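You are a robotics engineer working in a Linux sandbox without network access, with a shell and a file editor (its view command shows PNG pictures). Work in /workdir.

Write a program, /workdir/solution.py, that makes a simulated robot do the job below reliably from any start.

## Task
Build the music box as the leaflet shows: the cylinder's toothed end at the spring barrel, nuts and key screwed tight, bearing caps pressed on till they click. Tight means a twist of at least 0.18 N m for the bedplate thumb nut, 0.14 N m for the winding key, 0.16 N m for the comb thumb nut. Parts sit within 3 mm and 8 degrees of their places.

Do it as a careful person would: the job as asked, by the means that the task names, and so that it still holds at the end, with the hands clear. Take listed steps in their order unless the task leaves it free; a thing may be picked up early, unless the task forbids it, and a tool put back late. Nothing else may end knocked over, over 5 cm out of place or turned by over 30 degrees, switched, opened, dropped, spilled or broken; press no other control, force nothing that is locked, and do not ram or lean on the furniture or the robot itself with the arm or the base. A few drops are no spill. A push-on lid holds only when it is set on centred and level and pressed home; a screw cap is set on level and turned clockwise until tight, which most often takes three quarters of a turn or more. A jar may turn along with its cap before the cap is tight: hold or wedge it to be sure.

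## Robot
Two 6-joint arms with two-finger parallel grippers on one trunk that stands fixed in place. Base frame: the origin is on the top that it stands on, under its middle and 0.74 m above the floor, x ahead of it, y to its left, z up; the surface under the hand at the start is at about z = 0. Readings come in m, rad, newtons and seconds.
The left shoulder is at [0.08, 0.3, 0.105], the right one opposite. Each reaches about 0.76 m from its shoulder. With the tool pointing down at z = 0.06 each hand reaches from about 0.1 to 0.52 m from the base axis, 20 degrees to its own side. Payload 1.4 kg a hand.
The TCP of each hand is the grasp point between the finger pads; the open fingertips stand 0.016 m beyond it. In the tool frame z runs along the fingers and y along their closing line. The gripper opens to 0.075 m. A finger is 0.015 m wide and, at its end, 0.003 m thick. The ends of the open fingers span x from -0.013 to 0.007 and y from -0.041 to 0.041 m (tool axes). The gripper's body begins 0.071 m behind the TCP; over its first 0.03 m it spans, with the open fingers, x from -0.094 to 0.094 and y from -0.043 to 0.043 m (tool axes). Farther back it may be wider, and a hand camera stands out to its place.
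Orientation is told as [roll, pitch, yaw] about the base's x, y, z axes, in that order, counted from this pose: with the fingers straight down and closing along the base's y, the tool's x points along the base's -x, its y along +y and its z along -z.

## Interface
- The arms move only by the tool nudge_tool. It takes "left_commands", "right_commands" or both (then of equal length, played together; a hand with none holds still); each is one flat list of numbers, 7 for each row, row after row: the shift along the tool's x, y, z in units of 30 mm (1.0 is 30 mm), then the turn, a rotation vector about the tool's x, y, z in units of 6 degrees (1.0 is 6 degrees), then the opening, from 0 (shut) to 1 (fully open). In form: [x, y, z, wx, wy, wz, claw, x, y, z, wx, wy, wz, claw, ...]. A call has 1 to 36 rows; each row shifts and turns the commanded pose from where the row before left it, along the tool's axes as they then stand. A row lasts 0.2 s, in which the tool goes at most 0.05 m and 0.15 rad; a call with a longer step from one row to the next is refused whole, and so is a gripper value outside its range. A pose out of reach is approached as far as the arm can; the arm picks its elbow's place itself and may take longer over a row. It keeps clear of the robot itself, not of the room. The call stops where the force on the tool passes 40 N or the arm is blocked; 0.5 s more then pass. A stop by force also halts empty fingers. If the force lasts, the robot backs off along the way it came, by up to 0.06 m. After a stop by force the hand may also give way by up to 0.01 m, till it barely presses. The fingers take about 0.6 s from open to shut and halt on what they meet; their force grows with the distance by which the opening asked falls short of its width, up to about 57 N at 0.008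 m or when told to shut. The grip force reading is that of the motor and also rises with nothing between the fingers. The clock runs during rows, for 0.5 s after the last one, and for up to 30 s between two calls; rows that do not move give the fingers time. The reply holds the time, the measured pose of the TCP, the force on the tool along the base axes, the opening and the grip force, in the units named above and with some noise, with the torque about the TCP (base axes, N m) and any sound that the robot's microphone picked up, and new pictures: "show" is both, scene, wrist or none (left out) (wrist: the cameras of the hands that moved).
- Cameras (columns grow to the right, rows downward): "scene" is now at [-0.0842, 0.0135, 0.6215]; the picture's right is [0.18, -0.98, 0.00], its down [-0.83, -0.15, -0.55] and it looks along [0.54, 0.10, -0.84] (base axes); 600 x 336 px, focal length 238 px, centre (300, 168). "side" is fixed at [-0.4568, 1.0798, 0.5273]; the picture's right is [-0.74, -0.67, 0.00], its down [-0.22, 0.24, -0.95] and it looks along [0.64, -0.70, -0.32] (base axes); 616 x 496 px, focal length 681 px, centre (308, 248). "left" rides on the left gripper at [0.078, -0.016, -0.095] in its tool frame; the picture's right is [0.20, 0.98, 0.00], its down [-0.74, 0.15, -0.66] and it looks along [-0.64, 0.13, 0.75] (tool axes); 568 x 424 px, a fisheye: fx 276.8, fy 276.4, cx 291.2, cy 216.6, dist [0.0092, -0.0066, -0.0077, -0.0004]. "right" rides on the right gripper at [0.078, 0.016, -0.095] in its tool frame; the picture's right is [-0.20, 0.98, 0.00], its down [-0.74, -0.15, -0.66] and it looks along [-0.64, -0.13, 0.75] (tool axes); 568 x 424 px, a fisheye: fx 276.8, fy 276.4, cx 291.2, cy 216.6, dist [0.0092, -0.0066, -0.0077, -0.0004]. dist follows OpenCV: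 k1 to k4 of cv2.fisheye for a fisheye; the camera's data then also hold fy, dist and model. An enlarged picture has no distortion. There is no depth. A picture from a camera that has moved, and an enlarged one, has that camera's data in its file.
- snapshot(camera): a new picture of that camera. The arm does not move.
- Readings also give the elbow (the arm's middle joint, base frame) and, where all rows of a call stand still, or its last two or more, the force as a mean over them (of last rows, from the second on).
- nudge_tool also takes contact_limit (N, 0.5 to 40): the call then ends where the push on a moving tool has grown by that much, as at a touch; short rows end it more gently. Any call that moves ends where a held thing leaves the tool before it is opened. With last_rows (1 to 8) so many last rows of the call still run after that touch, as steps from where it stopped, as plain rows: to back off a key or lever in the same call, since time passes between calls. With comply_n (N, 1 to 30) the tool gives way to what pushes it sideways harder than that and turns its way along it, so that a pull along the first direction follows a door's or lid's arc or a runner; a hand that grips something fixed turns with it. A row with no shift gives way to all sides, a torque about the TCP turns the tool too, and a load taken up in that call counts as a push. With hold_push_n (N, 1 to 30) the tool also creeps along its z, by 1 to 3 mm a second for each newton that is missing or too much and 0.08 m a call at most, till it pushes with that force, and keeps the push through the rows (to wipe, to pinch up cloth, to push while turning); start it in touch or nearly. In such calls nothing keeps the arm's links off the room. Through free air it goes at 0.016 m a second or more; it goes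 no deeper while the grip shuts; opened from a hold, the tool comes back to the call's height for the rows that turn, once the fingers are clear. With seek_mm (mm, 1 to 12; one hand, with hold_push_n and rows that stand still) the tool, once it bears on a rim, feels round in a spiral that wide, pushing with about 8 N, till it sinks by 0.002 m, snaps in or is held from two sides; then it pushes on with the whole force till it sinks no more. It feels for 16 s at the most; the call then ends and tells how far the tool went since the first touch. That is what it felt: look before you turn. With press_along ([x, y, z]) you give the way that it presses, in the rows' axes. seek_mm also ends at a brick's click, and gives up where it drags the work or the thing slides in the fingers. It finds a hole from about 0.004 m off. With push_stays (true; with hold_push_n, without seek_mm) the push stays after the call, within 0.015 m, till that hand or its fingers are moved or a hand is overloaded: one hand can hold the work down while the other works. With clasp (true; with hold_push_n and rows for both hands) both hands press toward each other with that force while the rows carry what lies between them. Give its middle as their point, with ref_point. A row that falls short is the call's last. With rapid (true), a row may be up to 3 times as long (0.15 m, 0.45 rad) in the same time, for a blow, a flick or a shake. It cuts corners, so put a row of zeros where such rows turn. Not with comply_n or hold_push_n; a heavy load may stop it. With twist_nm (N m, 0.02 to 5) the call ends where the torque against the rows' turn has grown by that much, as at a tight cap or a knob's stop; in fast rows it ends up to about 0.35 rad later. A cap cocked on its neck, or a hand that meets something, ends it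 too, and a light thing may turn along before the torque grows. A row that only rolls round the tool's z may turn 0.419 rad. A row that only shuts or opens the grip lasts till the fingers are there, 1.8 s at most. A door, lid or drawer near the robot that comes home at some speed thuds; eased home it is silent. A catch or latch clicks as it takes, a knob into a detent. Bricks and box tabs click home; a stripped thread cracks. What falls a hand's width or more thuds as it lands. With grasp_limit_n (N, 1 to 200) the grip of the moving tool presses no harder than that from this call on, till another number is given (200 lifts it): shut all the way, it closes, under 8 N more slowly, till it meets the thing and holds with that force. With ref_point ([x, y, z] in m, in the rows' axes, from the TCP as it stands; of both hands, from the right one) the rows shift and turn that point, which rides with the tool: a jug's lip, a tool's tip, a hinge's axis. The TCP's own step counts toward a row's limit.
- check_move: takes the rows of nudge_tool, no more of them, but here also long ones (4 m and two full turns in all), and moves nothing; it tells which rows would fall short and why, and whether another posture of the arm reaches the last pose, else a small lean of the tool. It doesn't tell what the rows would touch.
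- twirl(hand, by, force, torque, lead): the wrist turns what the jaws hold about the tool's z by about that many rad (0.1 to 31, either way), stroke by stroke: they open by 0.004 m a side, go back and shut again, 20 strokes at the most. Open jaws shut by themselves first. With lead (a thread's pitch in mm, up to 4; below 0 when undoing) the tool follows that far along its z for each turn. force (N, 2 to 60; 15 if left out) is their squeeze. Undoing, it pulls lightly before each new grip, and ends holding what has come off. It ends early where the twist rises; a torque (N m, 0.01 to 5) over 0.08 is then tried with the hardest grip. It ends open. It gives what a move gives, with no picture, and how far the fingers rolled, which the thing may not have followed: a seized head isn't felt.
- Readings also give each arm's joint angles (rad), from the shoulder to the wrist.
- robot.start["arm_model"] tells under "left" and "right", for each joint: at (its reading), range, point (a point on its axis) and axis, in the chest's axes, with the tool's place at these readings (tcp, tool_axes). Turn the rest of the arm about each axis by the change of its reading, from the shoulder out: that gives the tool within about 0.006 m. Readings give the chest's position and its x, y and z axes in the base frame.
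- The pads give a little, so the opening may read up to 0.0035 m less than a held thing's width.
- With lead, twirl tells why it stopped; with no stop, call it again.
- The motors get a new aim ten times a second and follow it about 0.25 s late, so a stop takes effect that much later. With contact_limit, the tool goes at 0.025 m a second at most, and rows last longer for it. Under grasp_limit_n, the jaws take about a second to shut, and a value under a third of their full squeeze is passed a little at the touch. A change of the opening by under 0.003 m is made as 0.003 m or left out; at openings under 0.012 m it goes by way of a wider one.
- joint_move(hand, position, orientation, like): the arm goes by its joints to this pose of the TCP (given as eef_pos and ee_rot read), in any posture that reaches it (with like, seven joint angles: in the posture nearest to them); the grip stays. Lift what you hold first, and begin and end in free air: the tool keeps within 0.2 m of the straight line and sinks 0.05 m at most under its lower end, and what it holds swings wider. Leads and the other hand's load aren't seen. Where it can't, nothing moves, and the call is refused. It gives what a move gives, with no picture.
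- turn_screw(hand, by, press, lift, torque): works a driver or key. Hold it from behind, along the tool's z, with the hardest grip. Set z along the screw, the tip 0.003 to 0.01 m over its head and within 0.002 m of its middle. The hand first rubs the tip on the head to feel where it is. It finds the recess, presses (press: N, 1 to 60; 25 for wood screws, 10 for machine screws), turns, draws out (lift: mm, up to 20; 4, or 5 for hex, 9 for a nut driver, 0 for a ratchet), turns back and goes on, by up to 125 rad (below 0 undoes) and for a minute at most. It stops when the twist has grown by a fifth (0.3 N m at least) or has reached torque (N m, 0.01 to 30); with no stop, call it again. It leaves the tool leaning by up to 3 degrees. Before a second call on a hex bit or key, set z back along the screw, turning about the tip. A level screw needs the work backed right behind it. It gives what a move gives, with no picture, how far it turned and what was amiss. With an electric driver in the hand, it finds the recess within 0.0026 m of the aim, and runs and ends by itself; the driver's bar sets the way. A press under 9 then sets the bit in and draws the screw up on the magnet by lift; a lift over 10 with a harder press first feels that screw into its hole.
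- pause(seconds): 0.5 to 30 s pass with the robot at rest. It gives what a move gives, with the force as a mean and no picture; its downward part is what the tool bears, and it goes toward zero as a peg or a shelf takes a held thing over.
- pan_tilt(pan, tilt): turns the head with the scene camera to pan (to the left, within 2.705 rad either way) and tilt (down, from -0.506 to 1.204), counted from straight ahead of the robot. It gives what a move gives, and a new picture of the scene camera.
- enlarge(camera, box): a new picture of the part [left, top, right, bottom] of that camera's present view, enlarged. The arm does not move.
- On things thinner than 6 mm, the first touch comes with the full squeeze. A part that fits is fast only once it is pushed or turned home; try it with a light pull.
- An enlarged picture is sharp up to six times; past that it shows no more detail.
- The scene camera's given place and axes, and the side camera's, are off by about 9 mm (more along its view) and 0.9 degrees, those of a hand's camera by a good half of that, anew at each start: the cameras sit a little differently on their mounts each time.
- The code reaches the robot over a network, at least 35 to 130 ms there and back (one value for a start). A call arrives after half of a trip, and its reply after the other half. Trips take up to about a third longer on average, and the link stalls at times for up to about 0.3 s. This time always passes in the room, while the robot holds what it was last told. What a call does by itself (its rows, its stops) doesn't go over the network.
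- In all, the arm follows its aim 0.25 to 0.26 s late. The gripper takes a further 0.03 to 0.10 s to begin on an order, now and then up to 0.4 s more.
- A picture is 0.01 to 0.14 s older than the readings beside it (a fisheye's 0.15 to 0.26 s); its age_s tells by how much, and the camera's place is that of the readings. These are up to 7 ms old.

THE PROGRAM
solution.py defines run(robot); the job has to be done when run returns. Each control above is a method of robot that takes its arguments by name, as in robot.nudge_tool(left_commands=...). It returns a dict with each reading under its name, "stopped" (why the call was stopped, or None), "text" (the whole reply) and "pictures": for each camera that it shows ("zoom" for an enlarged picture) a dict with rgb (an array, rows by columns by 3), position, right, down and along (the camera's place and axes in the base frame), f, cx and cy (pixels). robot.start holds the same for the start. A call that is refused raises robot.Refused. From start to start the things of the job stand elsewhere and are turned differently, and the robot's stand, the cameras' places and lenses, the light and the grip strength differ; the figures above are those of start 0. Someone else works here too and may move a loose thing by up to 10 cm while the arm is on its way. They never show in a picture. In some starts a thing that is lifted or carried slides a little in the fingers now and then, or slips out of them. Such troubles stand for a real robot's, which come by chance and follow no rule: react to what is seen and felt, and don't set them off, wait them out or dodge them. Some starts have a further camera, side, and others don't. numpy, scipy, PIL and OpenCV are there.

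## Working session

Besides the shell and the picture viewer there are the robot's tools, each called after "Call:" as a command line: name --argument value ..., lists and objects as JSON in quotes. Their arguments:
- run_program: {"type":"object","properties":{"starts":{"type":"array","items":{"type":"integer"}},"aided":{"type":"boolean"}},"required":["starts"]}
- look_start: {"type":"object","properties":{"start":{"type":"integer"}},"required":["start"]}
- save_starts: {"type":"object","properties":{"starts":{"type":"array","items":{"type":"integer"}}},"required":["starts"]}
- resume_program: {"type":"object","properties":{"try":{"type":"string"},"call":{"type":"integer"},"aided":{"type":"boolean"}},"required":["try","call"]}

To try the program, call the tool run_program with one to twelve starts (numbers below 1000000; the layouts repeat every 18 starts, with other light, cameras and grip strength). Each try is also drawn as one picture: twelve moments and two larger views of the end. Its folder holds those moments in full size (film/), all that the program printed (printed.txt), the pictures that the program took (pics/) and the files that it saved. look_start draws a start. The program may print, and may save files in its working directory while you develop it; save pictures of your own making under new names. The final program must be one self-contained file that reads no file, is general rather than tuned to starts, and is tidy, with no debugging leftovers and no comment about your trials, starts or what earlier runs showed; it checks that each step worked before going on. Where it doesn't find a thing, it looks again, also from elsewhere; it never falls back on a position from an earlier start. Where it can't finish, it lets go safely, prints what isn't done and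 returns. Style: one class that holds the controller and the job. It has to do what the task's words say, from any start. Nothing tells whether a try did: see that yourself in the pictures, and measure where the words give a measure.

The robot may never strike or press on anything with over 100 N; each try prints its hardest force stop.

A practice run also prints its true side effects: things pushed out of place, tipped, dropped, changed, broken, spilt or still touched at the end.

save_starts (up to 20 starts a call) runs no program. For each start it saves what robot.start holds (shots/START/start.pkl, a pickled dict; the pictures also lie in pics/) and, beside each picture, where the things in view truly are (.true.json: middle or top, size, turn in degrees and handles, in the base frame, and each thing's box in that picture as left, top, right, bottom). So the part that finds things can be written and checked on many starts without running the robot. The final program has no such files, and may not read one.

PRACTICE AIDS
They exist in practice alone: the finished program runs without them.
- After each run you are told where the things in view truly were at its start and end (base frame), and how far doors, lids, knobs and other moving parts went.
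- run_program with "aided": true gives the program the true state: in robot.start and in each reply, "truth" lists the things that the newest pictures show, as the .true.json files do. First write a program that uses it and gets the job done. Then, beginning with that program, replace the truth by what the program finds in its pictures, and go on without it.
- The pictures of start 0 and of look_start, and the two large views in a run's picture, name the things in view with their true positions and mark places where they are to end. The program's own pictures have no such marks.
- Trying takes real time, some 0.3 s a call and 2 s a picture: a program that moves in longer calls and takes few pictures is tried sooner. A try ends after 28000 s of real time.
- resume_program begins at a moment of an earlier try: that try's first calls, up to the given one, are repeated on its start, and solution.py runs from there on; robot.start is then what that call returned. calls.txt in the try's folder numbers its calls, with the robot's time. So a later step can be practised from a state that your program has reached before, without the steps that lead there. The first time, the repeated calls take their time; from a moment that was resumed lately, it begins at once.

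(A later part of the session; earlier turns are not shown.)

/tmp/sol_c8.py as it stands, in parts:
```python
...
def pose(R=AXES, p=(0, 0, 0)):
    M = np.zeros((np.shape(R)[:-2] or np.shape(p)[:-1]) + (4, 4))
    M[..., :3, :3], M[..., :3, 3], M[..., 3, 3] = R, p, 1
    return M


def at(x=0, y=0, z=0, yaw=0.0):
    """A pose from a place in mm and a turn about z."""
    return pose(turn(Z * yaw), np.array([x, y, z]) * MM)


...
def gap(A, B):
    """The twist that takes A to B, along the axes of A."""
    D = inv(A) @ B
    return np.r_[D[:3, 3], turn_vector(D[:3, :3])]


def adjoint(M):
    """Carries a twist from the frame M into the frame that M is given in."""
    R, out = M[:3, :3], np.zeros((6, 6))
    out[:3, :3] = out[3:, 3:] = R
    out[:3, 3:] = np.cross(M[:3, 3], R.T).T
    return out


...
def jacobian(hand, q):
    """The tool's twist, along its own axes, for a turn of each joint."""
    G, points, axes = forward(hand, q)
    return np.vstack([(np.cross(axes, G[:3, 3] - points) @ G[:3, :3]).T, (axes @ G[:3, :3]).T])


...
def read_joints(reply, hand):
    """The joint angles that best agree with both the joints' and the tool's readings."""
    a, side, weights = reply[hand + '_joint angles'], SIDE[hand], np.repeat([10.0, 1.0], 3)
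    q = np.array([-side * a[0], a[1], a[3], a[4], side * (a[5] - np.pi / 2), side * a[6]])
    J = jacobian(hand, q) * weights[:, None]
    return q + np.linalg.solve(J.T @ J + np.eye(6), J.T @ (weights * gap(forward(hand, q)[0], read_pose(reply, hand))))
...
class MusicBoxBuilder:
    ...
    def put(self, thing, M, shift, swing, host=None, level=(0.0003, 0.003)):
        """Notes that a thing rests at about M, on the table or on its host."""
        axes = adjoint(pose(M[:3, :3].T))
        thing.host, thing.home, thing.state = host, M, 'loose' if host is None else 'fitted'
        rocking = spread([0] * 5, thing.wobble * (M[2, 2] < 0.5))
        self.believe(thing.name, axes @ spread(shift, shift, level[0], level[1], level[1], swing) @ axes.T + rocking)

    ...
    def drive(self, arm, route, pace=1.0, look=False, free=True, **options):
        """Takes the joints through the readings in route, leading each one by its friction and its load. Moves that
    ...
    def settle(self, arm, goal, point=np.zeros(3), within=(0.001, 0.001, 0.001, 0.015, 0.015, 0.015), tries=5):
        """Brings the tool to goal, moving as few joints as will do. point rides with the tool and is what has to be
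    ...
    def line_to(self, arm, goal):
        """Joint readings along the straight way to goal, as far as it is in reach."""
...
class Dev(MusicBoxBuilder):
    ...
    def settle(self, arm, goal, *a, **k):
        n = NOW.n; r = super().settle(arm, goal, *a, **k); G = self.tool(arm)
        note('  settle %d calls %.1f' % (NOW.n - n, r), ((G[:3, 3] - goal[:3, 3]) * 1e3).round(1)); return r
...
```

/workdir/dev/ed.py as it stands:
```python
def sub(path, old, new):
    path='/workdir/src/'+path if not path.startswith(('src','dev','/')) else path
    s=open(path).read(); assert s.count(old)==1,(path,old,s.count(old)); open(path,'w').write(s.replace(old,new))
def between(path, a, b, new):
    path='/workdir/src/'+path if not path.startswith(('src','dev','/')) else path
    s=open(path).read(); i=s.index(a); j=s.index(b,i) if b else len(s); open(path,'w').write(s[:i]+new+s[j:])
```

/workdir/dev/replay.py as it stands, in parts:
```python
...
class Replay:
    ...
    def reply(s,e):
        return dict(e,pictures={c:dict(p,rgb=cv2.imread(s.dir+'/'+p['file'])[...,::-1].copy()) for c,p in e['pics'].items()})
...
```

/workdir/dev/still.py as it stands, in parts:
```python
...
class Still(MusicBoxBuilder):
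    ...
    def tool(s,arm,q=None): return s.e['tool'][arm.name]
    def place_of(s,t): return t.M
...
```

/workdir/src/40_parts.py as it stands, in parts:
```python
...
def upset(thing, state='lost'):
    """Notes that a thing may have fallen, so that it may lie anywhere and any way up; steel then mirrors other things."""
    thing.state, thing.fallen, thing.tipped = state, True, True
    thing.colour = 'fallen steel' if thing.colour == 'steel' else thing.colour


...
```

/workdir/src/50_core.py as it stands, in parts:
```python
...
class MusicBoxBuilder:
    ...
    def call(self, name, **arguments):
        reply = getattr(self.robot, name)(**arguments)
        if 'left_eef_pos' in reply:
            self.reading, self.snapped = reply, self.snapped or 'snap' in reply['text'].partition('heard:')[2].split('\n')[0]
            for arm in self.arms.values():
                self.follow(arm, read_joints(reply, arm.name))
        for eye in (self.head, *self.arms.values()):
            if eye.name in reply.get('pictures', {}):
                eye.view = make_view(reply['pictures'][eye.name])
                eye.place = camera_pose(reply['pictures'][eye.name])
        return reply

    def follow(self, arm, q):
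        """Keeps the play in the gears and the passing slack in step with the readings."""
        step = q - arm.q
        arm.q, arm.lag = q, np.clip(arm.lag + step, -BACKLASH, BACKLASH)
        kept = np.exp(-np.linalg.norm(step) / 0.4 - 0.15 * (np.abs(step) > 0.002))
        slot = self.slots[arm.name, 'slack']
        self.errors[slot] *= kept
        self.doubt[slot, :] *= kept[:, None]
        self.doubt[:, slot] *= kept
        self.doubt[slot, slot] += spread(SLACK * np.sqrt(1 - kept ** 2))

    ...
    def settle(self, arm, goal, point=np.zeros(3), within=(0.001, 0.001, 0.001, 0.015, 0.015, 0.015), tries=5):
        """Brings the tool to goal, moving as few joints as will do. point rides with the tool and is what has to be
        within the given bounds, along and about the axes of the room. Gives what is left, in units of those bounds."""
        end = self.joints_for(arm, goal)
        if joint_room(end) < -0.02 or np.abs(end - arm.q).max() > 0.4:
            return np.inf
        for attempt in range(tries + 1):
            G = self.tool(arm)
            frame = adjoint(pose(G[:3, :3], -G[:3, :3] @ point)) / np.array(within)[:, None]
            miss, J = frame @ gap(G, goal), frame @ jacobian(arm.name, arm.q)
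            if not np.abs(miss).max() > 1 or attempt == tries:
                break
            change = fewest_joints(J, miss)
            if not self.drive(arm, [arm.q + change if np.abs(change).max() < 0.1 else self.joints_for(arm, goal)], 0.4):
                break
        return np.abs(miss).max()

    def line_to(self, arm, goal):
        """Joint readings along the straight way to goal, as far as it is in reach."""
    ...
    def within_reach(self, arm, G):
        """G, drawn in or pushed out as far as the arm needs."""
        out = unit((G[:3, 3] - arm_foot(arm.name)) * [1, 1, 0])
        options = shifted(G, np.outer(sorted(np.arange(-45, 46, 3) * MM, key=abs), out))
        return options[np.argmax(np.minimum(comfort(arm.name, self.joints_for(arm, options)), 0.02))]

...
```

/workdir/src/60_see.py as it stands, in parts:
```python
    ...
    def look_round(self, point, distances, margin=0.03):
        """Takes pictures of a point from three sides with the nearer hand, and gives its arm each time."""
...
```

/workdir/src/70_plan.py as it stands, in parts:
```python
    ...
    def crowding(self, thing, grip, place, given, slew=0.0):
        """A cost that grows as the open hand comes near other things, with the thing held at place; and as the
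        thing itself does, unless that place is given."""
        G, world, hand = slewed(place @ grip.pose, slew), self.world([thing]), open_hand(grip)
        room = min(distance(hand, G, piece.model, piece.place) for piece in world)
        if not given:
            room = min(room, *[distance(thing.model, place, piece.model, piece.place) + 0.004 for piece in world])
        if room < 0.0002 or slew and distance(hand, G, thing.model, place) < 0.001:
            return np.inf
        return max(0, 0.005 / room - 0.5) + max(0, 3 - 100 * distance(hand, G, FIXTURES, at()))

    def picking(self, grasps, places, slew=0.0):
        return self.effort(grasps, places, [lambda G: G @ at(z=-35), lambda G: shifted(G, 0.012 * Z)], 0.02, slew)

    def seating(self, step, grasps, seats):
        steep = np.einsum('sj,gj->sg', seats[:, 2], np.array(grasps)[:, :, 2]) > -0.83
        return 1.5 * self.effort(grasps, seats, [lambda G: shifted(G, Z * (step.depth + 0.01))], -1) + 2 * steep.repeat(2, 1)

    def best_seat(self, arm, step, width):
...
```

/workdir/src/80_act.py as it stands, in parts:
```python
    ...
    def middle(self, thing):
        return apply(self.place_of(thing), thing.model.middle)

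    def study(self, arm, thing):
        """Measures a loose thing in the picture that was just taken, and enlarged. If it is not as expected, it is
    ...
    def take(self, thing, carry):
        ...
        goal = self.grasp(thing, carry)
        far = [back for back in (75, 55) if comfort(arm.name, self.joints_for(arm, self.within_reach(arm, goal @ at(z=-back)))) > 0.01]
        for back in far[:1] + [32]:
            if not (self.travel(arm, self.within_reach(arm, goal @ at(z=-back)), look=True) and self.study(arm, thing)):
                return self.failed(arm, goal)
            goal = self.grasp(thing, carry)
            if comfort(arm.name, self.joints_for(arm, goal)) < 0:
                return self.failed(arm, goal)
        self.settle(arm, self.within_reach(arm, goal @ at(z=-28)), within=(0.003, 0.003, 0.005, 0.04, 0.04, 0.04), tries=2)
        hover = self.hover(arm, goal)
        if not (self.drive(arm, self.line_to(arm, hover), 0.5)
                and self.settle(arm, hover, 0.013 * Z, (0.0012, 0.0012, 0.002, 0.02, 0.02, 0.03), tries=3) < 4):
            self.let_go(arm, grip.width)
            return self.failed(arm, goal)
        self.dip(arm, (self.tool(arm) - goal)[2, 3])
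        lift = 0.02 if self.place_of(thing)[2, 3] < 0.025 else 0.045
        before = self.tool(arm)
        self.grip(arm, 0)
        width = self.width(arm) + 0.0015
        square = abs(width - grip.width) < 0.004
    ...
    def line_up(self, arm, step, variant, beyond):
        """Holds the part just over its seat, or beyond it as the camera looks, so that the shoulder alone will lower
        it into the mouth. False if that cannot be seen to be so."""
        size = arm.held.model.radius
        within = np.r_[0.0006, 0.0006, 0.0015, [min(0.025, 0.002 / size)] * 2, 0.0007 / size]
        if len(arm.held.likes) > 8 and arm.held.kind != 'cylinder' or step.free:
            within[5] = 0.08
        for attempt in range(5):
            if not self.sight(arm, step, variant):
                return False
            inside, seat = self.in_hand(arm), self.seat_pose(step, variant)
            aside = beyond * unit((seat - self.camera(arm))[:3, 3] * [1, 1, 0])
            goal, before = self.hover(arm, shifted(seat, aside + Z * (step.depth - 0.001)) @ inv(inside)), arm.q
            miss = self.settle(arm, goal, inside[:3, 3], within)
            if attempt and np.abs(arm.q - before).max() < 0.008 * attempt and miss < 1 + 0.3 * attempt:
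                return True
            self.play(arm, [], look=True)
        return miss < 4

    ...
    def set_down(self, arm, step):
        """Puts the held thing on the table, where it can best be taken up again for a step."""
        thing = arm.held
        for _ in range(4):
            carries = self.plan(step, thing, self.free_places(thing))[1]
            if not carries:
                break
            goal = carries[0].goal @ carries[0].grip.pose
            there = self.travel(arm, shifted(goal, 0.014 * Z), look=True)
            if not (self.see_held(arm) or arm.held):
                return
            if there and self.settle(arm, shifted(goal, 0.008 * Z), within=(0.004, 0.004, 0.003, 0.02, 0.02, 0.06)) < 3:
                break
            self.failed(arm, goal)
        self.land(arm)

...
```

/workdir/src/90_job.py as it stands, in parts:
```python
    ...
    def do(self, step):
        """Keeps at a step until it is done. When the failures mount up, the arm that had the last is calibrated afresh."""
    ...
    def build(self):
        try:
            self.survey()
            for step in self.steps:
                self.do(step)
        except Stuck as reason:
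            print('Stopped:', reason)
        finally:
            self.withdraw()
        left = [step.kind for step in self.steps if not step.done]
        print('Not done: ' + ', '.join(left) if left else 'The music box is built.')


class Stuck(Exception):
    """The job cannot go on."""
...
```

```bash
cd /workdir; cat src/40_parts.py; cat dev/x_drop.py dev/x_full.py
```

```text
# ---------------------------------------------------------------------------------------------------- the parts

FULL_OPENING = 0.075
CLEAR = 0.016
ROUTE_ROOM = np.array([0.025, 0.05])
ARM_DOUBTS = {'joints': spread(0.015, 0.02, 0.02, 0.06, 0.03, 0.05), 'foot': spread(0.014, [0.006] * 5),
              'mount': spread([0.006] * 3, [0.008] * 3)}
CARRY, NO_WAY = 3.0, 80.0
GOOD_FIT = 0.35
ROUGH = 0.15
SLOPES = np.array([(x, y, 0) for x in np.sinh(np.linspace(-2, 2, 21)) / 8 for y in np.sinh(np.linspace(-2, 2, 21)) / 8])
PITCH = 0.001
TURNING_LEAN = np.radians(14)
LEANS = (0, 10, -10, 20, -20, 30, -30, 40, -38, 48)
ROW_UNITS = np.repeat([0.03, np.radians(6)], 3)
BACKLASH = np.array([4.5, 1.5, 0.5, 0.7, 1.5, 2.2]) * 1e-3
STIFFNESS = np.array([80.0, 80, 80, 10, 10, 10])
SLACK = np.array([2.5, 2.0, 2.0, 3.0, 2.5, 3.0]) * 1e-3
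LINK = np.vstack([AXES, -AXES]) * 55
CELL = 0.005
TABLE = np.stack(np.meshgrid(np.arange(-30, 160), np.arange(-200, 200), 0, indexing='ij'), -1)[:, :, 0] * CELL

# Colours as log(R / G), log(B / G) and log(G), less those of the table: the middle and the spread of each.
COLOURS = {'table': ((0, 0, -0.1), (0.05, 0.07, 0.4)), 'steel': ((0.16, 0.27, 0.25), (0.07, 0.1, 0.35)),
           'wood': ((0.62, 0.05, -0.75), (0.14, 0.14, 0.45)), 'tan': ((0.34, -0.27, -0.1), (0.06, 0.13, 0.4)),
           'orange': ((0.66, -0.55, -0.7), (0.12, 0.22, 0.5)), 'brass': ((0.36, -0.7, -0.3), (0.09, 0.28, 0.6)),
           'red': ((0.8, 0.18, -0.5), (0.15, 0.13, 0.45)), 'black': ((0.12, 0.33, -1.0), (0.09, 0.16, 0.35)),
           'fallen steel': ((0.19, 0.17, 0.1), (0.07, 0.16, 0.45))}


def solid_model(piece, points=None):
    """Adds to a shape the surface points and the bounding sphere that collision checks use."""
    if points is None:
        points = np.vstack([outline_of(piece, eye)[0] for eye in ([1, 0.2, 1], [-0.2, 1, 1])])
        points = points[np.unique((points / 0.004).round(), axis=0, return_index=True)[1]]
    middle = (points.min(0) + points.max(0)) / 2
    return Record(**vars(piece), points=points, middle=middle, radius=np.linalg.norm(points - middle, axis=1).max())


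@functools.cache
def hand_model(width):
    pieces = hand_corners(width)
    tips = [np.linspace(a, b, 5) for piece in pieces[:4] for a, b in zip(piece, piece[4:])]
    return solid_model(join(*map(hull, pieces)), np.unique(np.vstack(pieces + tips), axis=0) * MM)


def open_hand(grip):
    return hand_model(round(min(grip.width + CLEAR, FULL_OPENING) / MM))


def distance(model, M, other, N):
    """About how far two solid models are apart, up to 0.05."""
    if np.linalg.norm(apply(M, model.middle) - apply(N, other.middle)) > model.radius + other.radius + 0.05:
        return 0.05
    return min(0.05, clearance(other.solids, apply(inv(N) @ M, model.points)).min(),
               clearance(model.solids, apply(inv(M) @ N, other.points)).min())


def rests_of(thing):
    """The ways in which a thing may be lying."""
    return thing.rests if thing.tipped else thing.rests[:1]


def upset(thing, state='lost'):
    """Notes that a thing may have fallen, so that it may lie anywhere and any way up; steel then mirrors other things."""
    thing.state, thing.fallen, thing.tipped = state, True, True
    thing.colour = 'fallen steel' if thing.colour == 'steel' else thing.colour


def folds(thing, rest):
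    """In how many turns about the upright a thing that lies so looks the same."""
    return int((thing.likes[:, :3, :3] @ rest[2, :3] @ rest[2, :3] > 0.999).sum())


def resting(thing, M, floor=0.0):
    """The pose nearest to M in which a thing can rest at the height floor."""
    up, height = max(((like[:3, :3] @ rest[2, :3], rest[2, 3]) for rest in rests_of(thing) for like in thing.likes),
                     key=lambda way: way[0] @ M[2, :3])
    axis = np.cross(up, M[2, :3])
    return pose(M[:3, :3] @ turn(unit(axis) * np.arctan2(np.linalg.norm(axis), up @ M[2, :3])), [*M[:2, 3], floor + height])


def slewed(G, angle):
    """The tool turned about the upright through its fingertips."""
    tips = G @ at(z=13)
    return pose(spin(2, angle) @ tips[..., :3, :3], tips[..., :3, 3]) @ at(z=-13)


def reversal(thing, M):
    """The half turn about the upright through its middle, for a thing at M, in its own frame."""
    return pose(p=thing.model.middle) @ pose(turn(np.pi * M[2, :3])) @ pose(p=-thing.model.middle)


def paced(aims, pace):
    """Rows along the poses in aims, all but the first, as long as pace allows, and shorter toward the end."""
    steps = np.array([gap(a, b) for a, b in zip(aims, aims[1:])])
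    cost = np.maximum(np.linalg.norm(steps[:, :3], axis=1) / 0.042, np.linalg.norm(steps[:, 3:], axis=1) / 0.135) / pace
    marks = np.r_[0, np.cumsum(cost + 1e-9)]
    stops = marks[-1] - np.r_[0, 0.3, np.arange(0.9, marks[-1], 1.0)]
    rows = []
    for stop in stops[stops > 0][::-1]:
        k = min(np.searchsorted(marks, stop) - 1, len(steps) - 1)
        rows.append(nudged(aims[k], steps[k] * (stop - marks[k]) / (marks[k + 1] - marks[k])))
    return rows


def lattice_way(start, end, free, stride, effort=900):
    """A short way over the free points of a lattice, never back along its first axis; empty if none is found."""
    weights = np.array([1.5, 1.0, 2.5, 3.0])
    moves = np.array(list(itertools.product((0, 1 + stride // 3), *[(-stride, 0, stride)] * 3)))
    queue, before = [(0.0, 0.0, tuple(start), ())], {}
    while queue and len(before) < effort:
        _, cost, node, last = heapq.heappop(queue)
        if node in before:
            continue
        before[node] = last
        if node == tuple(end):
            way = [node]
            while before[way[-1]]:
                way.append(before[way[-1]])
            return np.array(way[::-1])
        if not last or node[0] <= end[0] and free(node):
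            costs = cost + np.linalg.norm(moves * weights, axis=1)
            hopes = costs + 2 * np.linalg.norm((node + moves - end) * weights, axis=1)
            for hope, onward, near in zip(hopes.tolist(), costs.tolist(), map(tuple, (node + moves).tolist())):
                if near not in before:
                    heapq.heappush(queue, (hope, onward, near, node))
    return np.zeros((0, len(start)))


def taut(way, free):
    """A way pulled straight wherever that is free, in unit steps and without its first point."""
    straight = np.linspace(way[0], way[-1], np.abs(way[-1] - way[0]).max() + 1)[1:]
    if len(way) < 3 or all(map(free, straight[:-1])):
        return list(straight)
    bend = 1 + np.linalg.norm(way - np.linspace(way[0], way[-1], len(way)), axis=1)[1:-1].argmax()
    return taut(way[:bend + 1], free) + taut(way[bend:], free)


def fewest_joints(J, miss, scatter=0.0025):
    """The joint steps that best take out miss, where every joint that is moved adds its own scatter."""
    best = (np.inf, None)
    for used in itertools.product((False, True), repeat=6):
        step, columns = np.zeros(6), J[:, list(used)]
        if any(used):
            step[list(used)] = np.linalg.lstsq(columns, miss, rcond=None)[0]
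            best = min(best, (np.sum((miss - J @ step) ** 2) + np.sum((scatter * columns) ** 2), step), key=lambda b: b[0])
    return best[1]


HAND_HULL = hand_model(40).points[ConvexHull(hand_model(40).points).vertices]
FIXTURES = solid_model(join(rod(52, 0, 46), rim(52, 46), rod(40, 46, 98), rim(40, 98),
                            placed(rod(26, 0, 450, 30), pose(turn(-0.4 * Y), [0.012, 0, 0.07])),
                            *[placed(join(box((-38, -102, 0), (38, 102, 6), (4, 10, 0)), rod(45, 0, 150, 8)), at(60, y))
                              for y in (-300, 300)]))
LEAFLET_SHEET = placed(box((-211, 0, 0), (211, 2, 300), (40, 0, 30)), pose(turn(-0.41 * X)))
LEAFLET = solid_model(hull([(x, y, z) for x in (-215, 215) for y, z in ((-5, 0), (175, 0), (116, 280), (126, 280))]),
                      LEAFLET_SHEET.edges[:, :3])


def yaws(count):
    return pose(spin(2, np.arange(count) * 2 * np.pi / count))


def grips(width, height, ways=(0,), x=0, y=0, leans=LEANS, depth=3, final=True):
    """Ways to hold a part by a point, with the fingertips depth beyond it; final ones may seat it. A hand that leans
    far holds a little higher, to keep the corner of its fingers off what is underneath."""
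    point = np.array([x, y, height]) * MM
    return [Record(pose=tool_pose(point + Z * MM * 2 * (25 < lean < 50), np.radians(way), np.radians(lean)) @ at(z=depth - 16),
                   point=point, width=width * MM, final=final) for way in ways for lean in leans]


def end_grips(width, height, ways, x=0, y=0):
    """Holds near either end of a long part, which only serve to bring it to a better place."""
    return [grip for side in (1, -1) for grip in grips(width, height, ways, side * x, side * y, final=False)]


def ring(width, height, way=0):
    """Holds from all round one line of closing, by which a part that has tipped over is turned up a quarter at a time."""
    return grips(width, height, (way,), leans=[quarter + lean for quarter in (0, 90, 180, 270) for lean in (-20, 0, 20, 52)], final=False)


def make_things():
    def thing(kind, piece, colour, likes, holds, rings=(), tilts=(), perches=(), stand=0.0, weight=0.0, wobble=0.0, plain=1.0):
        """likes: the turns that leave it looking the same; tilts: the turns about x and y, in degrees, by which it
        rests on the table other than upright; perches: those from which it falls upright; wobble: how far it may
        rock when it lies tipped; plain: how much of its outline shows, compared with other things."""
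        model = solid_model(piece)
        holds, rings = ([grip for grip in some if distance(open_hand(grip), grip.pose, model, at()) > 0] for some in (holds, rings))
        tilts, perches = ([pose(turn(np.radians([*tilt, 0]))) for tilt in some] for some in (tilts, perches))
        tilts, perches = ([shifted(M, -Z * apply(M, model.points)[:, 2].min()) for M in some] for some in (tilts, perches))
        return Record(kind=kind, model=model, colour=colour, likes=likes, grips=holds, rings=rings, rests=[at(z=stand), *tilts],
                      perches=perches, weight=weight, wobble=wobble, plain=plain, tipped=kind == 'key', fallen=False,
                      state='lost', host=None, home=None)

    def nut(kind, piece, colour, width, tilt):
        return thing(kind, piece, colour, yaws(24), grips(width, 11), ring(width, 9.5), [(tilt, 0), (90, 0), (180, 0)])

    rolls = pose(spin(0, np.radians(np.arange(0, 360, 15))))
    lying = pose(spin(0, np.pi / 2), np.array([0, 14, 7]) * MM)
    by_wings = [grip for leans, depth in (((55, -55, 70, -70, 90, -90, 110, -110, 125, -125), 4.5), ((-41,), 1.5))
                for grip in grips(42, 21, (90,), leans=leans, depth=depth, final=False)]
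    by_ends = [Record(pose=inv(lying) @ grip.pose, width=grip.width, final=False) for grip in grips(26, 7, (0, 180), y=1)]
    things = [thing('base', base_shape(), 'wood', yaws(1), [], stand=6),
              thing('bedplate', bedplate_shape(), 'tan', yaws(1), grips(22, 12, (0, 180), y=-37), weight=8.0),
              thing('cylinder', cylinder_shape(), 'brass', rolls, grips(30, -3, (0, 180)) + end_grips(30, -3, (0, 180), 30), stand=18.4),
              thing('comb', comb_shape(), 'steel', yaws(1), grips(22, 7.5, (0, 180)) + end_grips(22, 7.5, (0, 180), 35)),
              thing('governor', governor_shape(), 'black', yaws(4), grips(22, 18), ring(22, 15), [(90, 0)]),
              thing('barrel', barrel_shape(), 'orange', yaws(24), grips(44, 9), ring(44, 12), [(90, 0)]),
              thing('fan', fan_shape(), 'brass', yaws(2), grips(13, 7) + grips(40, 7, (90,), final=False), ring(40, 7, 90),
                    [(90, 0)], wobble=0.2),
              thing('key', key_shape(), 'steel', yaws(2), grips(14, 17), by_wings + by_ends, [(90, 0)], wobble=0.1, plain=0.6)]
    for _ in range(2):
        things += [nut('bedplate nut', nut_shape(13.0, 7.3, 3.33), 'black', 26, 51), nut('comb nut', nut_shape(), 'brass', 23, 57),
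                   thing('cap', cap_shape(), 'red', yaws(2), grips(17, 8, (90,)) + grips(35, 8) + end_grips(17, 8, (90,), y=10),
                         ring(17, 7.5, 90) + ring(35, 7.5), [(0, 90), (90, 0), (180, 0)])]
    things += [thing(size + ' bell', bell_shape(radius), 'steel', yaws(24), grips(14, 21),
                     ring(14, 23.5) + grips(14, 23.5, leans=(tilt - 38, 50 - tilt), final=False) + ring(2 * radius, 1.5),
                     [(tilt, 0), (180, 0)], [(42, 0)])
               for size, radius, tilt in (('large', 25, 131), ('middle', 21.5, 125), ('small', 18, 118))]
    for number, one in enumerate(things):
        one.name = (one.kind, number)
    return things


def step(kind, host, seat, depth, torque=0.0, click=False, free=False):
    """One step of the leaflet. depth: how far over its seat a part first meets its host; free: any turn about z will do."""
    return Record(kind=kind, host=host, seat=seat, depth=depth * MM, torque=torque, click=click, free=free,
                  stop=0.006 if torque else 0.004 if click else 0.0, thing=None, rise=None, done=False)


def make_steps():
    sides = (-1, 1)
    return [step('bedplate', 'base', at(0, -20, 23), 19.3),
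            *[step('bedplate nut', 'base', at(100 * side, -57, 28), 14.3, 0.18) for side in sides],
            step('cylinder', 'bedplate', at(0, 13, 29.3), 19),
            *[step('cap', 'bedplate', at(66 * side, 13, 39), 6, click=True) for side in sides],
            step('comb', 'bedplate', at(0, -37, 28), 24),
            *[step('comb nut', 'bedplate', at(37 * side, -37, 40), 12, 0.16) for side in sides],
            step('governor', 'bedplate', at(101, 27, 5), 8), step('barrel', 'bedplate', at(-101, 27, 5), 37),
            step('fan', 'governor', at(0, 0, 30), 17, free=True),
            step('key', 'bedplate', at(-101, 27, 29), 13, 0.14, free=True),
            *[step(size + ' bell', 'base', at(x, 67, 69), 28.5) for size, x in (('large', -62), ('middle', 0), ('small', 56))]]
# practice only: lets parts go in mid-travel, to exercise the recovery
class Drop(Dev):
    chance = 0.6; kinds = None
    def screw(self, step): return True
    def call(self, name, **kw):
        if NOW.n > getattr(self, 'limit', 1e9): self.limit = 1e9; raise Stuck('too many calls')
        return super().call(name, **kw)
    def do(self, step):
        g = self.rng = getattr(self, 'rng', None) or np.random.default_rng(int(os.getcwd().split('start')[-1]))
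        self.armed = (step.kind in self.kinds if self.kinds else g.random() < self.chance * (0.4 if step.kind in ('bedplate', 'cylinder') else 1))
        self.limit = NOW.n + 330
        try: super().do(step); self.limit = 1e9
        except Stuck as e:
            note('STUCK', e); self.limit = 1e9
            for a in self.arms.values():
                if a.held: self.land(a)
            if step.kind == 'bedplate': raise
    def travel(self, arm, goal, look=False):
        if not (arm.held and self.armed): return super().travel(arm, goal, look)
        self.armed = False; g = self.rng; route = self.route(arm, self.joints_for(arm, goal))
        if len(route) < 6: return super().travel(arm, goal, look)
        k = int(g.uniform(0.1, 0.85) * len(route)) + 1; big = arm.held.model.radius > 0.06
        self.drive(arm, route[:k], 0.6)
        G = self.tool(arm); up = 0 if big else max(0, g.uniform(0.07, 0.14) - G[2, 3]) + 0.01
        G = shifted(G @ at(z=13) @ pose(turn(Y * g.uniform(-0.3, 0.3) * (not big))) @ at(z=-13), Z * up)
        self.drive(arm, self.line_to(arm, self.within_reach(arm, G)), 0.6)
        note('DROP', nm(arm.held), self.middle(arm.held) * 100)
        arm.opening = min(1.0, (self.width(arm) + 0.012) / FULL_OPENING)
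        self.drive(arm, [arm.q + route[min(k + 2, len(route) - 1)] - route[k - 1]], 0.8, free=False)
        self.grip(arm, 0, look=True); return False
def run(robot):
    s = Drop(robot)
    try: s.build()
    except Exception:
        import traceback; note('CRASH', traceback.format_exc()); raise
    finally: s.save('end')
def run(robot):
    s = Dev(robot)
    try: s.build()
    except Exception:
        import traceback; note('CRASH', traceback.format_exc()); raise
    finally: s.save('end')
```

```bash
cd /workdir; cat dev/harness.py; cat dev/brief.py; ls runs | tail -40 | tr '\n' ' '; df -h /workdir | tail -1
```

```text
# ======== dev harness ========
import pickle, sys, time, json, os
np.set_printoptions(precision=2, suppress=True, linewidth=200)
LOG = []; TXT = open('trace.txt', 'w'); NOW = Record(n=0, tag='', t0=time.time(), truth={})
def note(*a): print('[%d]' % NOW.n, *a, file=TXT, flush=True)
USUAL = ('clock', 'left_', 'right_', 'left joints', 'right joints', 'chest', 'head pan', 'truth')
def nm(t): return '%s#%d' % t.name if t else 'fingers'
def dict_first(t, T=make_things()):
    return Record(**{**vars(next(x for x in T if x.kind == t.kind)), 'name': t.name})
class Dev(MusicBoxBuilder):
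    def __init__(self, robot):
        pickle.dump(robot.start, open('start.pkl', 'wb')); super().__init__(robot)
    def call(self, name, **kw):
        t = time.time(); r = super().call(name, **kw); NOW.n += 1
        e = {a: b for a, b in r.items() if a not in ('pictures',)}
        e.update(name=name, tag=NOW.tag, kw={a: b for a, b in kw.items() if 'commands' not in a}, n=NOW.n, pics={}, real=time.time() - t,
                 rows=max([len(b) // 7 for a, b in kw.items() if 'commands' in a] + [0]))
        for c, p in r.get('pictures', {}).items():
            e['pics'][c] = {a: b for a, b in p.items() if a != 'rgb'}; e['pics'][c]['file'] = 'p%04d_%s.png' % (NOW.n, c)
            cv2.imwrite(e['pics'][c]['file'], p['rgb'][..., ::-1])
        if r.get('pictures'): self.snap(e)
        e['tool'] = {h: self.tool(a) for h, a in self.arms.items()}; e['aim'] = {h: a.aim for h, a in self.arms.items()}
        if r.get('truth'): NOW.truth = r['truth']
        if name not in ('enlarge', 'snapshot'):
            for l in r['text'].split('\n'):
                if l.strip() and not l.startswith(USUAL) and 'picture' not in l: note('TEXT', l[:300])
        LOG.append(e); return r
    def snap(self, e):
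        e['cam'] = {eye.name: self.camera(eye) for eye in (self.head, *self.arms.values())}
        e['mount'] = {h: self.mount(a) for h, a in self.arms.items()}
        e['things'] = {t.name: (t.state, self.place_of(t)) for t in self.things if t.state != 'lost'}
    def search_fit(self, *a):
        self._fit = super().search_fit(*a); return self._fit
    def learn(self, eye, thing, fit, noise):
        seen = self.expect(eye, thing)[0]; super().learn(eye, thing, fit, noise); self._fit = fit
        LOG[-1].setdefault('fits', []).append((eye.name, thing.name if thing else None, fit.pose, fit.share)); self.snap(LOG[-1])
        d = gap(seen, fit.pose); R = (self.camera(eye) @ seen)[:3, :3]
        note('  see', eye.name[0], nm(thing), '%.2f n%d s%.1f' % (fit.share, fit.count, getattr(fit, 'surprise', 0)), (np.r_[R @ d[:3], R @ d[3:]] * 1e3).round(1))
    def measure(self, eye, thing, *a, **k):
        ok = super().measure(eye, thing, *a, **k)
        if not ok: note('  MISS', eye.name, nm(thing), 'share %.2f n %d' % (self._fit.share, self._fit.count))
        return ok
    def note_found(self, eye, thing, fit):
        super().note_found(eye, thing, fit); note('FOUND', eye.name, nm(thing), '%.2f' % fit.quality, self.middle(thing) * 100, 'up', self.place_of(thing)[2, :3])
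    def try_spot(self, eye, view, thing, spot, rest, floor):
        f = super().try_spot(eye, view, thing, spot, rest, floor)
        if thing.fallen and f.quality > 0.2: note('    try', nm(thing), (spot * 100).round(0), rest[2, :3], floor.colour, 'q %.2f share %.2f' % (f.quality, f.share))
        return f
    def recheck(self, eye):
        a = self.lost(); super().recheck(eye)
        for t in self.lost():
            if not any(t is x for x in a): note('GONE', eye.name, nm(t))
    def travel(self, arm, goal, *a, **k):
        r = super().travel(arm, goal, *a, **k)
        if not r: note('TRAVEL FAILED', arm.name, goal[:3, 3] * 100)
        return r
    def settle(self, arm, goal, *a, **k):
        n = NOW.n; r = super().settle(arm, goal, *a, **k); G = self.tool(arm)
        note('  settle %d calls %.1f' % (NOW.n - n, r), ((G[:3, 3] - goal[:3, 3]) * 1e3).round(1)); return r
    def choose(self, step):
        t = time.time(); thing, carries = super().choose(step)
        note('plan', nm(thing), (self.middle(thing) * 100).round(0), '%.1fs' % (time.time() - t), *['%s lean %.0f -> %s;' % (c.arm.name, np.degrees(np.arccos(np.clip(-(c.goal @ c.grip.pose)[2, 2], -1, 1))), c.goal[:3, 3]) for c in carries]); return thing, carries
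    def lower(self, arm, step, v):
        seat = self.seat_pose(step, v); a = self.offset(arm, seat) * 1e3; r = super().lower(arm, step, v); note('lower', r, a.round(1), '->', (self.offset(arm, seat) * 1e3).round(1), self.force(arm)[:3]); return r
    def do(self, step):
        k = [i for i, x in enumerate(self.steps) if x is step][0]
        if step.done: return
        (os.getcwd() != '/tmp/rp') and self.save('before %d %s' % (k, step.kind)); NOW.tag = step.kind; super().do(step); note('DONE', k, step.kind)
    def advance(self, step):
        note('ADVANCE', step.kind, 'clock %.0f' % self.reading['clock'])
        try: return super().advance(step)
        except (ValueError, self.robot.Refused):
            import traceback; note('CRASH caught', traceback.format_exc()[-700:]); raise
    def survey(self):
        if self.base.state == 'lost': super().survey()
        note('SURVEY lost', [nm(t) for t in self.lost()], 'base', self.place_of(self.base)[:3, 3] * 1e3)
        for h in SIDE: note('errors', *[(self.error(h, k) * 1e3).round(0) for k in ('joints', 'foot', 'mount')])
    def set_down(self, arm, step):
        note('set down', nm(arm.held)); super().set_down(arm, step)
    def inspect(self, step):
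        r = super().inspect(step); note('INSPECT', r, step.thing.state); return r
    def screw(self, step):
        r = super().screw(step); note('SCREW', r, 'rise %.2f' % (step.rise * 1e3)); return r
    def failed(self, arm, G):
        import traceback; note('FAILED', [(f.name, f.lineno) for f in traceback.extract_stack()[-3:-1]]); return super().failed(arm, G)
    def line_up(self, *a):
        r = super().line_up(*a); note('line_up', r); return r
    def bear(self, arm, f, seat):
        r = super().bear(arm, f, seat); note('  bear %.0f: %.1f' % (f, r * 1e3), self.force(arm)[:3]); return r
    def sits(self, arm, step, *a):
        r = super().sits(arm, step, *a); th = step.thing; M = inv(self.place_of(th.host)) @ self.place_of(th); note('sits', r, ((M - step.seat)[:3, 3] * 1e3).round(2), (M[:2, 2] * 1e3).round(0)); return r
    def roll(self, arm, *a, **k):
        r = super().roll(arm, *a, **k)
        if arm.opening == 0: note('  roll', r, 'tz %.2f' % self.twist(arm))
        return r
    def take(self, thing, c):
        r = super().take(thing, c); note('took', r, self.width(c.arm), self.force(c.arm)[:3]); return r
    def save(self, name=None):
        pickle.dump(LOG, open('log.pkl', 'wb'))
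        if name:
            note('CHECKPOINT', name, 'clock', self.reading['clock'], 'real %.0f' % (time.time() - NOW.t0))
            d = {k: v for k, v in vars(self).items() if k not in ('robot', '_fit', 'reading')}
            keep = [(e, e.view) for e in (self.head, *self.arms.values())]
            for e, _ in keep: e.view = None
            pickle.dump(d, open('state_%d.pkl' % NOW.n, 'wb'))
            for e, v in keep: e.view = v
    @classmethod
    def resume(cls, robot, run, n):
        s = cls.__new__(cls); vars(s).update(pickle.load(open('/workdir/runs/%s/state_%d.pkl' % (run, n), 'rb'))); s.robot, s.reading = robot, robot.start; NOW.n = n; pickle.dump(robot.start, open('start.pkl', 'wb'))
        for old, fresh in [(t, dict_first(t)) for t in s.things]:
            vars(old).update({k: v for k, v in vars(fresh).items() if k not in ('state', 'home', 'host', 'tipped', 'fallen') or k not in vars(old)})
        for old, fresh in zip(s.steps, make_steps()): vars(old).update({k: v for k, v in vars(fresh).items() if k not in ('thing', 'rise', 'done') or k not in vars(old)})
        for a in s.arms.values(): vars(a).setdefault('push', 0.0)
        vars(s).setdefault('snapped', False); vars(s).setdefault('synced', None)
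        return s
    def force(self, arm): return np.r_[self.reading[arm.name + '_wrist_force'], self.reading[arm.name + '_torque']]
def truth_pose(t, thing):
    R = turn(Z * np.radians(t['yaw'])) @ thing.rests[thing.kind == 'key'][:3, :3]
    P = thing.model.points; return pose(R, np.array(t['centre']) - R @ ((P.min(0) + P.max(0)) / 2))
NAMES = {'spring barrel': 'barrel', 'pinned cylinder': 'cylinder', 'steel comb': 'comb', 'governor fan': 'fan', 'bedplate thumb nut': 'bedplate nut', 'winding key': 'key', 'bearing cap': 'cap', 'comb thumb nut': 'comb nut'}
def use_truth(s, truth, sig=0.002):
    for t in truth:
        th = next(x for x in s.things if x.kind == NAMES.get(t['name'], t['name']) and x.state == 'lost'); s.put(th, truth_pose(t, th), sig, 0.02)
"""brief.py RUNPREFIX : one line per run with the notable events"""
import sys,glob,re
for r in sorted(glob.glob('/workdir/runs/%s*'%sys.argv[1])):
    try: L=open(r+'/trace.txt').read().split('\n')
    except OSError: continue
    out=[]; t0=0; ev=[]; name='survey'
    for l in L:
        m=re.match(r'\[(\d+)\] CHECKPOINT (?:before )?(.*) clock ([\d.]+)',l)
        if m:
            t=float(m[3])
            if ev or t-t0>200: out.append('%s %.0fs: %s'%(name,t-t0,' '.join(ev[:12])+(' ..%d'%len(ev) if len(ev)>12 else '')))
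            name,t0,ev='%s@%s'%(m[2],m[1]),t,[]; continue
        n=re.match(r'\[(\d+)\]',l); n=n[1] if n else ''
        for pat,w in (('MISS (\w)\w+ ([\w ]+)#\d+ share ([\d.]+)',r'miss:\2:\3'),('\] FAILED.*\(\'(\w+)\', \d+\)\]',r'FAIL:\1'),('lower False','catch'),('sits (False|None)',r'sits\1'),('line_up False','nolineup'),
                      ('INSPECT (\w+)',r'insp\1'),('SCREW False','SCREWFALSE'),('heard: (?!snap)(.*)',r'HEARD:\1'),('left the tool','LEFT'),('TEXT stopped(?!.*(twist|torque|left the tool))','STOP'),('out of reach','reach'),('GONE \w+ ([\w ]+)',r'gone:\1'),('CRASH','CRASH'),('set down','relay'),('\] DROP','DROP'),('STUCK','STUCK'),(r'FOUND (\w)\w+ [\w ]+#\d+ ([\d.]+) .* ([\d.]+) *\] up .* (-?[\d.]+) *\]',r'found:\1\2,z\3,up\4')):
            m=re.search(pat,l)
            if m and not (name=='survey' and w[:4] in ('miss','gone','foun')): ev.append(m.expand(w).replace(' ','_')+'@'+n)
    print(r.split('/')[-1],'%.0fs'%t0,name if not name.startswith('end') else ''); [print('   ',o) for o in out]
034_start13 035_start13 036_start13 038_start108 038_start109 038_start110 038_start111 038_start112 038_start113 038_start114 038_start115 038_start116 039_start116 040_start109 041_start200 041_start207 041_start211 042_start216 042_start217 042_start219 042_start220 042_start221 042_start222 042_start224 042_start226 042_start228 042_start230 043_start16 044_start313 044_start322 045_start397 045_start399 045_start401 045_start402 045_start404 045_start405 045_start406 045_start407 045_start411 045_start413 /dev/vda        252G   16G   66G  19% /
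```

```bash
cd /workdir; for r in runs/041* runs/042* runs/044* runs/045*; do grep -h "settle" $r/trace.txt | awk -v r=$(basename $r) '{ if ($5+0 > 4 || $5=="inf") print r, $0 }'; done | awk '{c[$1]++; s[$1]=s[$1]" "$2$6} END {for (k in c) print k, c[k], substr(s[k],1,300)}' | sort
```

```text
042_start216 8  [569]inf [571]inf [573]inf [575]inf [577]inf [1247]5.0 [1294]5.9 [1308]4.3
042_start230 2  [305]5.0 [492]7.2
044_start322 1  [759]4.1
045_start397 2  [796]6.0 [800]20.3
045_start404 1  [850]4.8
045_start405 7  [383]30.8 [390]4.7 [889]21.2 [896]20.3 [903]23.2 [910]15.9 [1333]13.3
```

```bash
cd /workdir/dev && python3 - <<'E'
from ed import *
sub('50_core', """            return np.inf
        for attempt in range(tries + 1):
            G = self.tool(arm)
            frame = adjoint(pose(G[:3, :3], -G[:3, :3] @ point)) / np.array(within)[:, None]
            miss, J = frame @ gap(G, goal), frame @ jacobian(arm.name, arm.q)
            if not np.abs(miss).max() > 1 or attempt == tries:
                break
""", """            return np.inf
        left = np.inf
        for attempt in range(tries + 1):
            G = self.tool(arm)
            frame = adjoint(pose(G[:3, :3], -G[:3, :3] @ point)) / np.array(within)[:, None]
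            miss, J = frame @ gap(G, goal), frame @ jacobian(arm.name, arm.q)
            before, left = left, np.abs(miss).max()
            if not 1 < left < max(BLOCKED, 0.7 * before) or attempt == tries:
                break
""")
sub('50_core', """                break
        return np.abs(miss).max()
""", """                break
        return left
""")
sub('40_parts', "GOOD_FIT = 0.35\n", "GOOD_FIT = 0.35\nBLOCKED = 8\n")
sub('80_act', """            if attempt and np.abs(arm.q - before).max() < 0.008 * attempt and miss < 1 + 0.3 * attempt:
                return True
""", """            if miss > BLOCKED:
                return False
            if attempt and np.abs(arm.q - before).max() < 0.008 * attempt and miss < 1 + 0.3 * attempt:
                return True
""")
sub('80_act', """        self.settle(arm, self.within_reach(arm, goal @ at(z=-28)), within=(0.003, 0.003, 0.005, 0.04, 0.04, 0.04), tries=2)
        hover = self.hover(arm, goal)
        if not (self.drive(arm, self.line_to(arm, hover), 0.5)
""", """        hover, before = self.hover(arm, goal), self.within_reach(arm, goal @ at(z=-28))
        if not (self.settle(arm, before, within=(0.003, 0.003, 0.005, 0.04, 0.04, 0.04), tries=2) < 4
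                and self.drive(arm, self.line_to(arm, hover), 0.5)
""")
sub('50_core', """            self.reading, self.snapped = reply, self.snapped or 'snap' in reply['text'].partition('heard:')[2].split('\\n')[0]
            for arm in self.arms.values():
                self.follow(arm, read_joints(reply, arm.name))
""", """            self.reading = reply
            for arm in self.arms.values():
                self.follow(arm, read_joints(reply, arm.name))
            self.listen(reply['text'].partition('heard:')[2].split('\\n')[0])
""")
sub('50_core', """    def follow(self, arm, q):
""", """    def listen(self, sounds):
        \"\"\"A snap is a cap going home. A pop is one being knocked loose again, the one that is nearest to a hand.\"\"\"
        self.snapped |= 'snap' in sounds
        pressed, hands = [step for step in self.steps if step.click and step.done], [self.tool(arm)[:3, 3] for arm in self.arms.values()]
        if 'pop' in sounds and pressed:
            step = min(pressed, key=lambda step: np.linalg.norm(hands - self.middle(step.thing), axis=1).min())
            self.put(step.thing, self.place_of(step.thing), 0.002, 0.05, level=(0.002, 0.05))
            step.done = False

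    def follow(self, arm, q):
""")
sub('90_job', """        if not carries:
            raise Stuck('no hand can bring the ' + step.kind + ' to its place')
""", """        if not carries:
            upset(step.thing, 'loose')
            for arm in self.look_round(self.middle(step.thing), (0.17, 0.22), 0.02):
                if not self.study(arm, step.thing):
                    break
            return False
""")
sub('90_job', """            for step in self.steps:
                self.do(step)
""", """            while not all(step.done for step in self.steps):
                self.do(next(step for step in self.steps if not step.done))
""")
E
cd /workdir; grep -n "def join" -A8 src/20_shapes.py; grep -n "def tops" -A14 src/20_shapes.py; grep -h -B3 -A3 "pop" runs/045_start405/trace.txt runs/045_start397/trace.txt | cut -c1-200
```

```text
12:def join(*pieces):
13-    return shape([piece.edges for piece in pieces], [solid for piece in pieces for solid in piece.solids])
14-
15-
16-def placed(piece, M):
17-    edges, R, p = piece.edges.copy(), M[:3, :3], M[:3, 3]
18-    faced = edges[:, 6:9].any(1)
19-    edges[:, 0:3], edges[:, 3:6] = apply(M, edges[:, 0:3]), edges[:, 3:6] @ R.T
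20-    edges[faced, 6:12] = (edges[faced, 6:12].reshape(-1, 3) @ R.T).reshape(-1, 6)
127:def tops(solids, points):
128-    """How high the solids reach over or under each point; 0 where there is none."""
129-    out = np.zeros(len(points))
130-    for solid in solids:
131-        rate = np.where(np.abs(solid[:, 2]) < 1e-9, 1e-9, solid[:, 2])
132-        heights = (solid[:, 3] - points[:, :2] @ solid[:, :2].T) / rate
133-        high, low = heights[:, rate > 0].min(1), heights[:, rate < 0].max(1)
134-        out = np.maximum(out, high * (high > low))
135-    return out
136-
137-
138-def clearance(solids, points):
139-    """About how far each point lies outside the solids."""
140-    out = np.full(points.shape[:-1], 1.0)
141-    for solid in solids:
[891]   MISS right governor#4 share 0.40 n 40
[891]   MISS right governor#4 share 0.38 n 42
[891]   see r governor#4 0.59 n76 s2.3 [-0.2 -8.8 14.4 -8.5  2.6 11.7]
[892] TEXT heard: pop
[896]   settle 5 calls 20.3 [  3.  -12.2   3.9]
[898]   see r base#0 0.91 n162 s2.3 [-1.1  1.8  0.5  0.9  0.5  3.8]
[898]   see r bedplate#1 0.55 n85 s1.9 [ 0.4 -0.  -0.1  0.3 -0.7  1.7]
--
[794]   see r comb nut#9 0.59 n35 s1.9 [-4.4 -1.8 -0.9 -0.6 13.3 -0.8]
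[796]   settle 2 calls 6.0 [  5.  -18.1  12.8]
[800]   settle 3 calls 20.3 [ -5.8 -23.3  21.9]
[802] TEXT heard: pop
[802] FAILED [('take', 2147), ('take', 1661)]
[802] took False 0.0391 [5.2 1.5 1.3]
[802] ADVANCE comb nut clock 873Traceback (most recent call last):
  File "<stdin>", line 2, in <module>
  File "/workdir/dev/ed.py", line 3, in sub
    s=open(path).read(); assert s.count(old)==1,(path,old,s.count(old)); open(path,'w').write(s.replace(old,new))
      ~~~~^^^^^^
FileNotFoundError: [Errno 2] No such file or directory: '/workdir/src/50_core'
```

```bash
cd /workdir; for x in 042_start216:1247 042_start216:1294 042_start216:1308 042_start230:305 042_start230:492 044_start322:759 045_start404:850; do r=${x%:*}; n=${x#*:}; echo "== $x"; grep -B2 -A2 "^\[$n\]   settle" runs/$r/trace.txt | cut -c1-130; done
```

```text
== 042_start216:1247
[1242]   see l bedplate#1 0.98 n62 s1.5 [-0.3 -0.1 -0.2 -0.4  1.   1.7]
[1242]   see l middle bell#15 0.89 n99 s0.2 [ 0.1 -0.  -0.1 -0.2  0.1  0. ]
[1247]   settle 5 calls 5.0 [ 3.2 -1.3  1.8]
[1249]   see l base#0 0.83 n245 s1.0 [-0.  -0.1  0.6 -0.9 -2.3  0. ]
[1249]   see l bedplate#1 0.98 n62 s1.2 [-0.2 -0.  -0.2  0.3  0.7  1. ]
== 042_start216:1294
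[1289]   see l bedplate#1 0.98 n64 s0.4 [ 0.1  0.  -0.   0.3 -0.3  0. ]
[1289]   see l middle bell#15 0.83 n98 s0.8 [ 0.2 -0.1 -0.1 -3.6 -3.9 -0. ]
[1294]   settle 5 calls 5.9 [-3.4  1.5 -0.6]
[1296]   see l base#0 0.86 n227 s1.5 [ 0.1 -0.9  1.1 -1.8 -3.4 -1.8]
[1296]   see l bedplate#1 0.94 n56 s0.8 [-0.2 -0.   0.  -0.5  0.6  0.1]
== 042_start216:1308
[1303]   see l bedplate#1 0.98 n61 s0.8 [-0.2 -0.  -0.  -0.2  0.5 -0.1]
[1303]   see l middle bell#15 0.90 n98 s0.9 [ 0.1 -0.  -0.1 -3.8 -7.3 -0.2]
[1308]   settle 5 calls 4.3 [ 1.8 -2.1  5.7]
[1310]   see l base#0 0.87 n248 s1.2 [ 0.6 -0.  -0.4  0.8 -2.4 -2.5]
[1310]   see l bedplate#1 0.97 n61 s0.6 [-0.1  0.  -0.1  0.5  0.3 -0.3]
== 042_start230:305
[300]   see r bedplate#1 0.86 n202 s0.7 [ 0.  -0.1  0.2  1.2 -0.4  1.2]
[300]   see r cylinder#2 0.74 n120 s0.4 [ 0.   0.1  0.1  0.2 -0.   0.7]
[305]   settle 5 calls 5.0 [2.  2.9 1.7]
[307]   see r base#0 0.92 n258 s0.9 [ 0.5  0.3  0.7  2.3 -0.9 -1.6]
[307]   see r bedplate#1 0.88 n206 s0.6 [-0.1  0.   0.1  1.2 -0.3  0. ]
== 042_start230:492
[487]   see r bedplate#1 0.96 n123 s0.8 [ 0.1  0.1 -0.2 -0.6 -0.1 -0.2]
[487]   see r comb nut#10 0.80 n94 s0.1 [ 0.  -0.  -0.  -1.8  0.5 -0. ]
[492]   settle 5 calls 7.2 [3.5 4.2 3.6]
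[494]   see r base#0 0.92 n231 s0.9 [-0.3  0.4  0.3  0.6  0.7 -2. ]
[494]   see r bedplate#1 0.98 n117 s0.7 [ 0.1  0.1 -0.2 -0.6 -0.2 -0.5]
== 044_start322:759
[754]   see r governor#4 0.57 n45 s0.4 [ 0.   0.1 -0.2 -0.2  1.8 -2.4]
[754]   see r fan#6 0.70 n123 s0.3 [-0.  -0.  -0.  -2.  -2.7 -0.1]
[759]   settle 5 calls 4.1 [1.4 2.4 1. ]
[761]   see r base#0 0.90 n287 s0.9 [ 0.5 -0.2  0.3 -0.9 -2.   1.1]
[761]   see r bedplate#1 0.89 n176 s0.6 [ 0.   0.1 -0.1  0.4 -0.   0.6]
== 045_start404:850
[845]   see l bedplate#1 0.98 n50 s0.5 [-0.1 -0.1 -0.1 -0.6  0.2  0.4]
[845]   see l large bell#14 0.88 n97 s0.7 [-0.1 -0.   0.3  0.  -3.9 -0. ]
[850]   settle 5 calls 4.8 [-2.5 -0.5 -2.2]
[852]   see l base#0 0.91 n214 s0.6 [-0.1 -0.3 -0.2 -0.4  0.1 -0.6]
[852]   see l bedplate#1 0.98 n51 s0.4 [-0.1 -0.  -0.1 -0.3  0.2  0.3]
```

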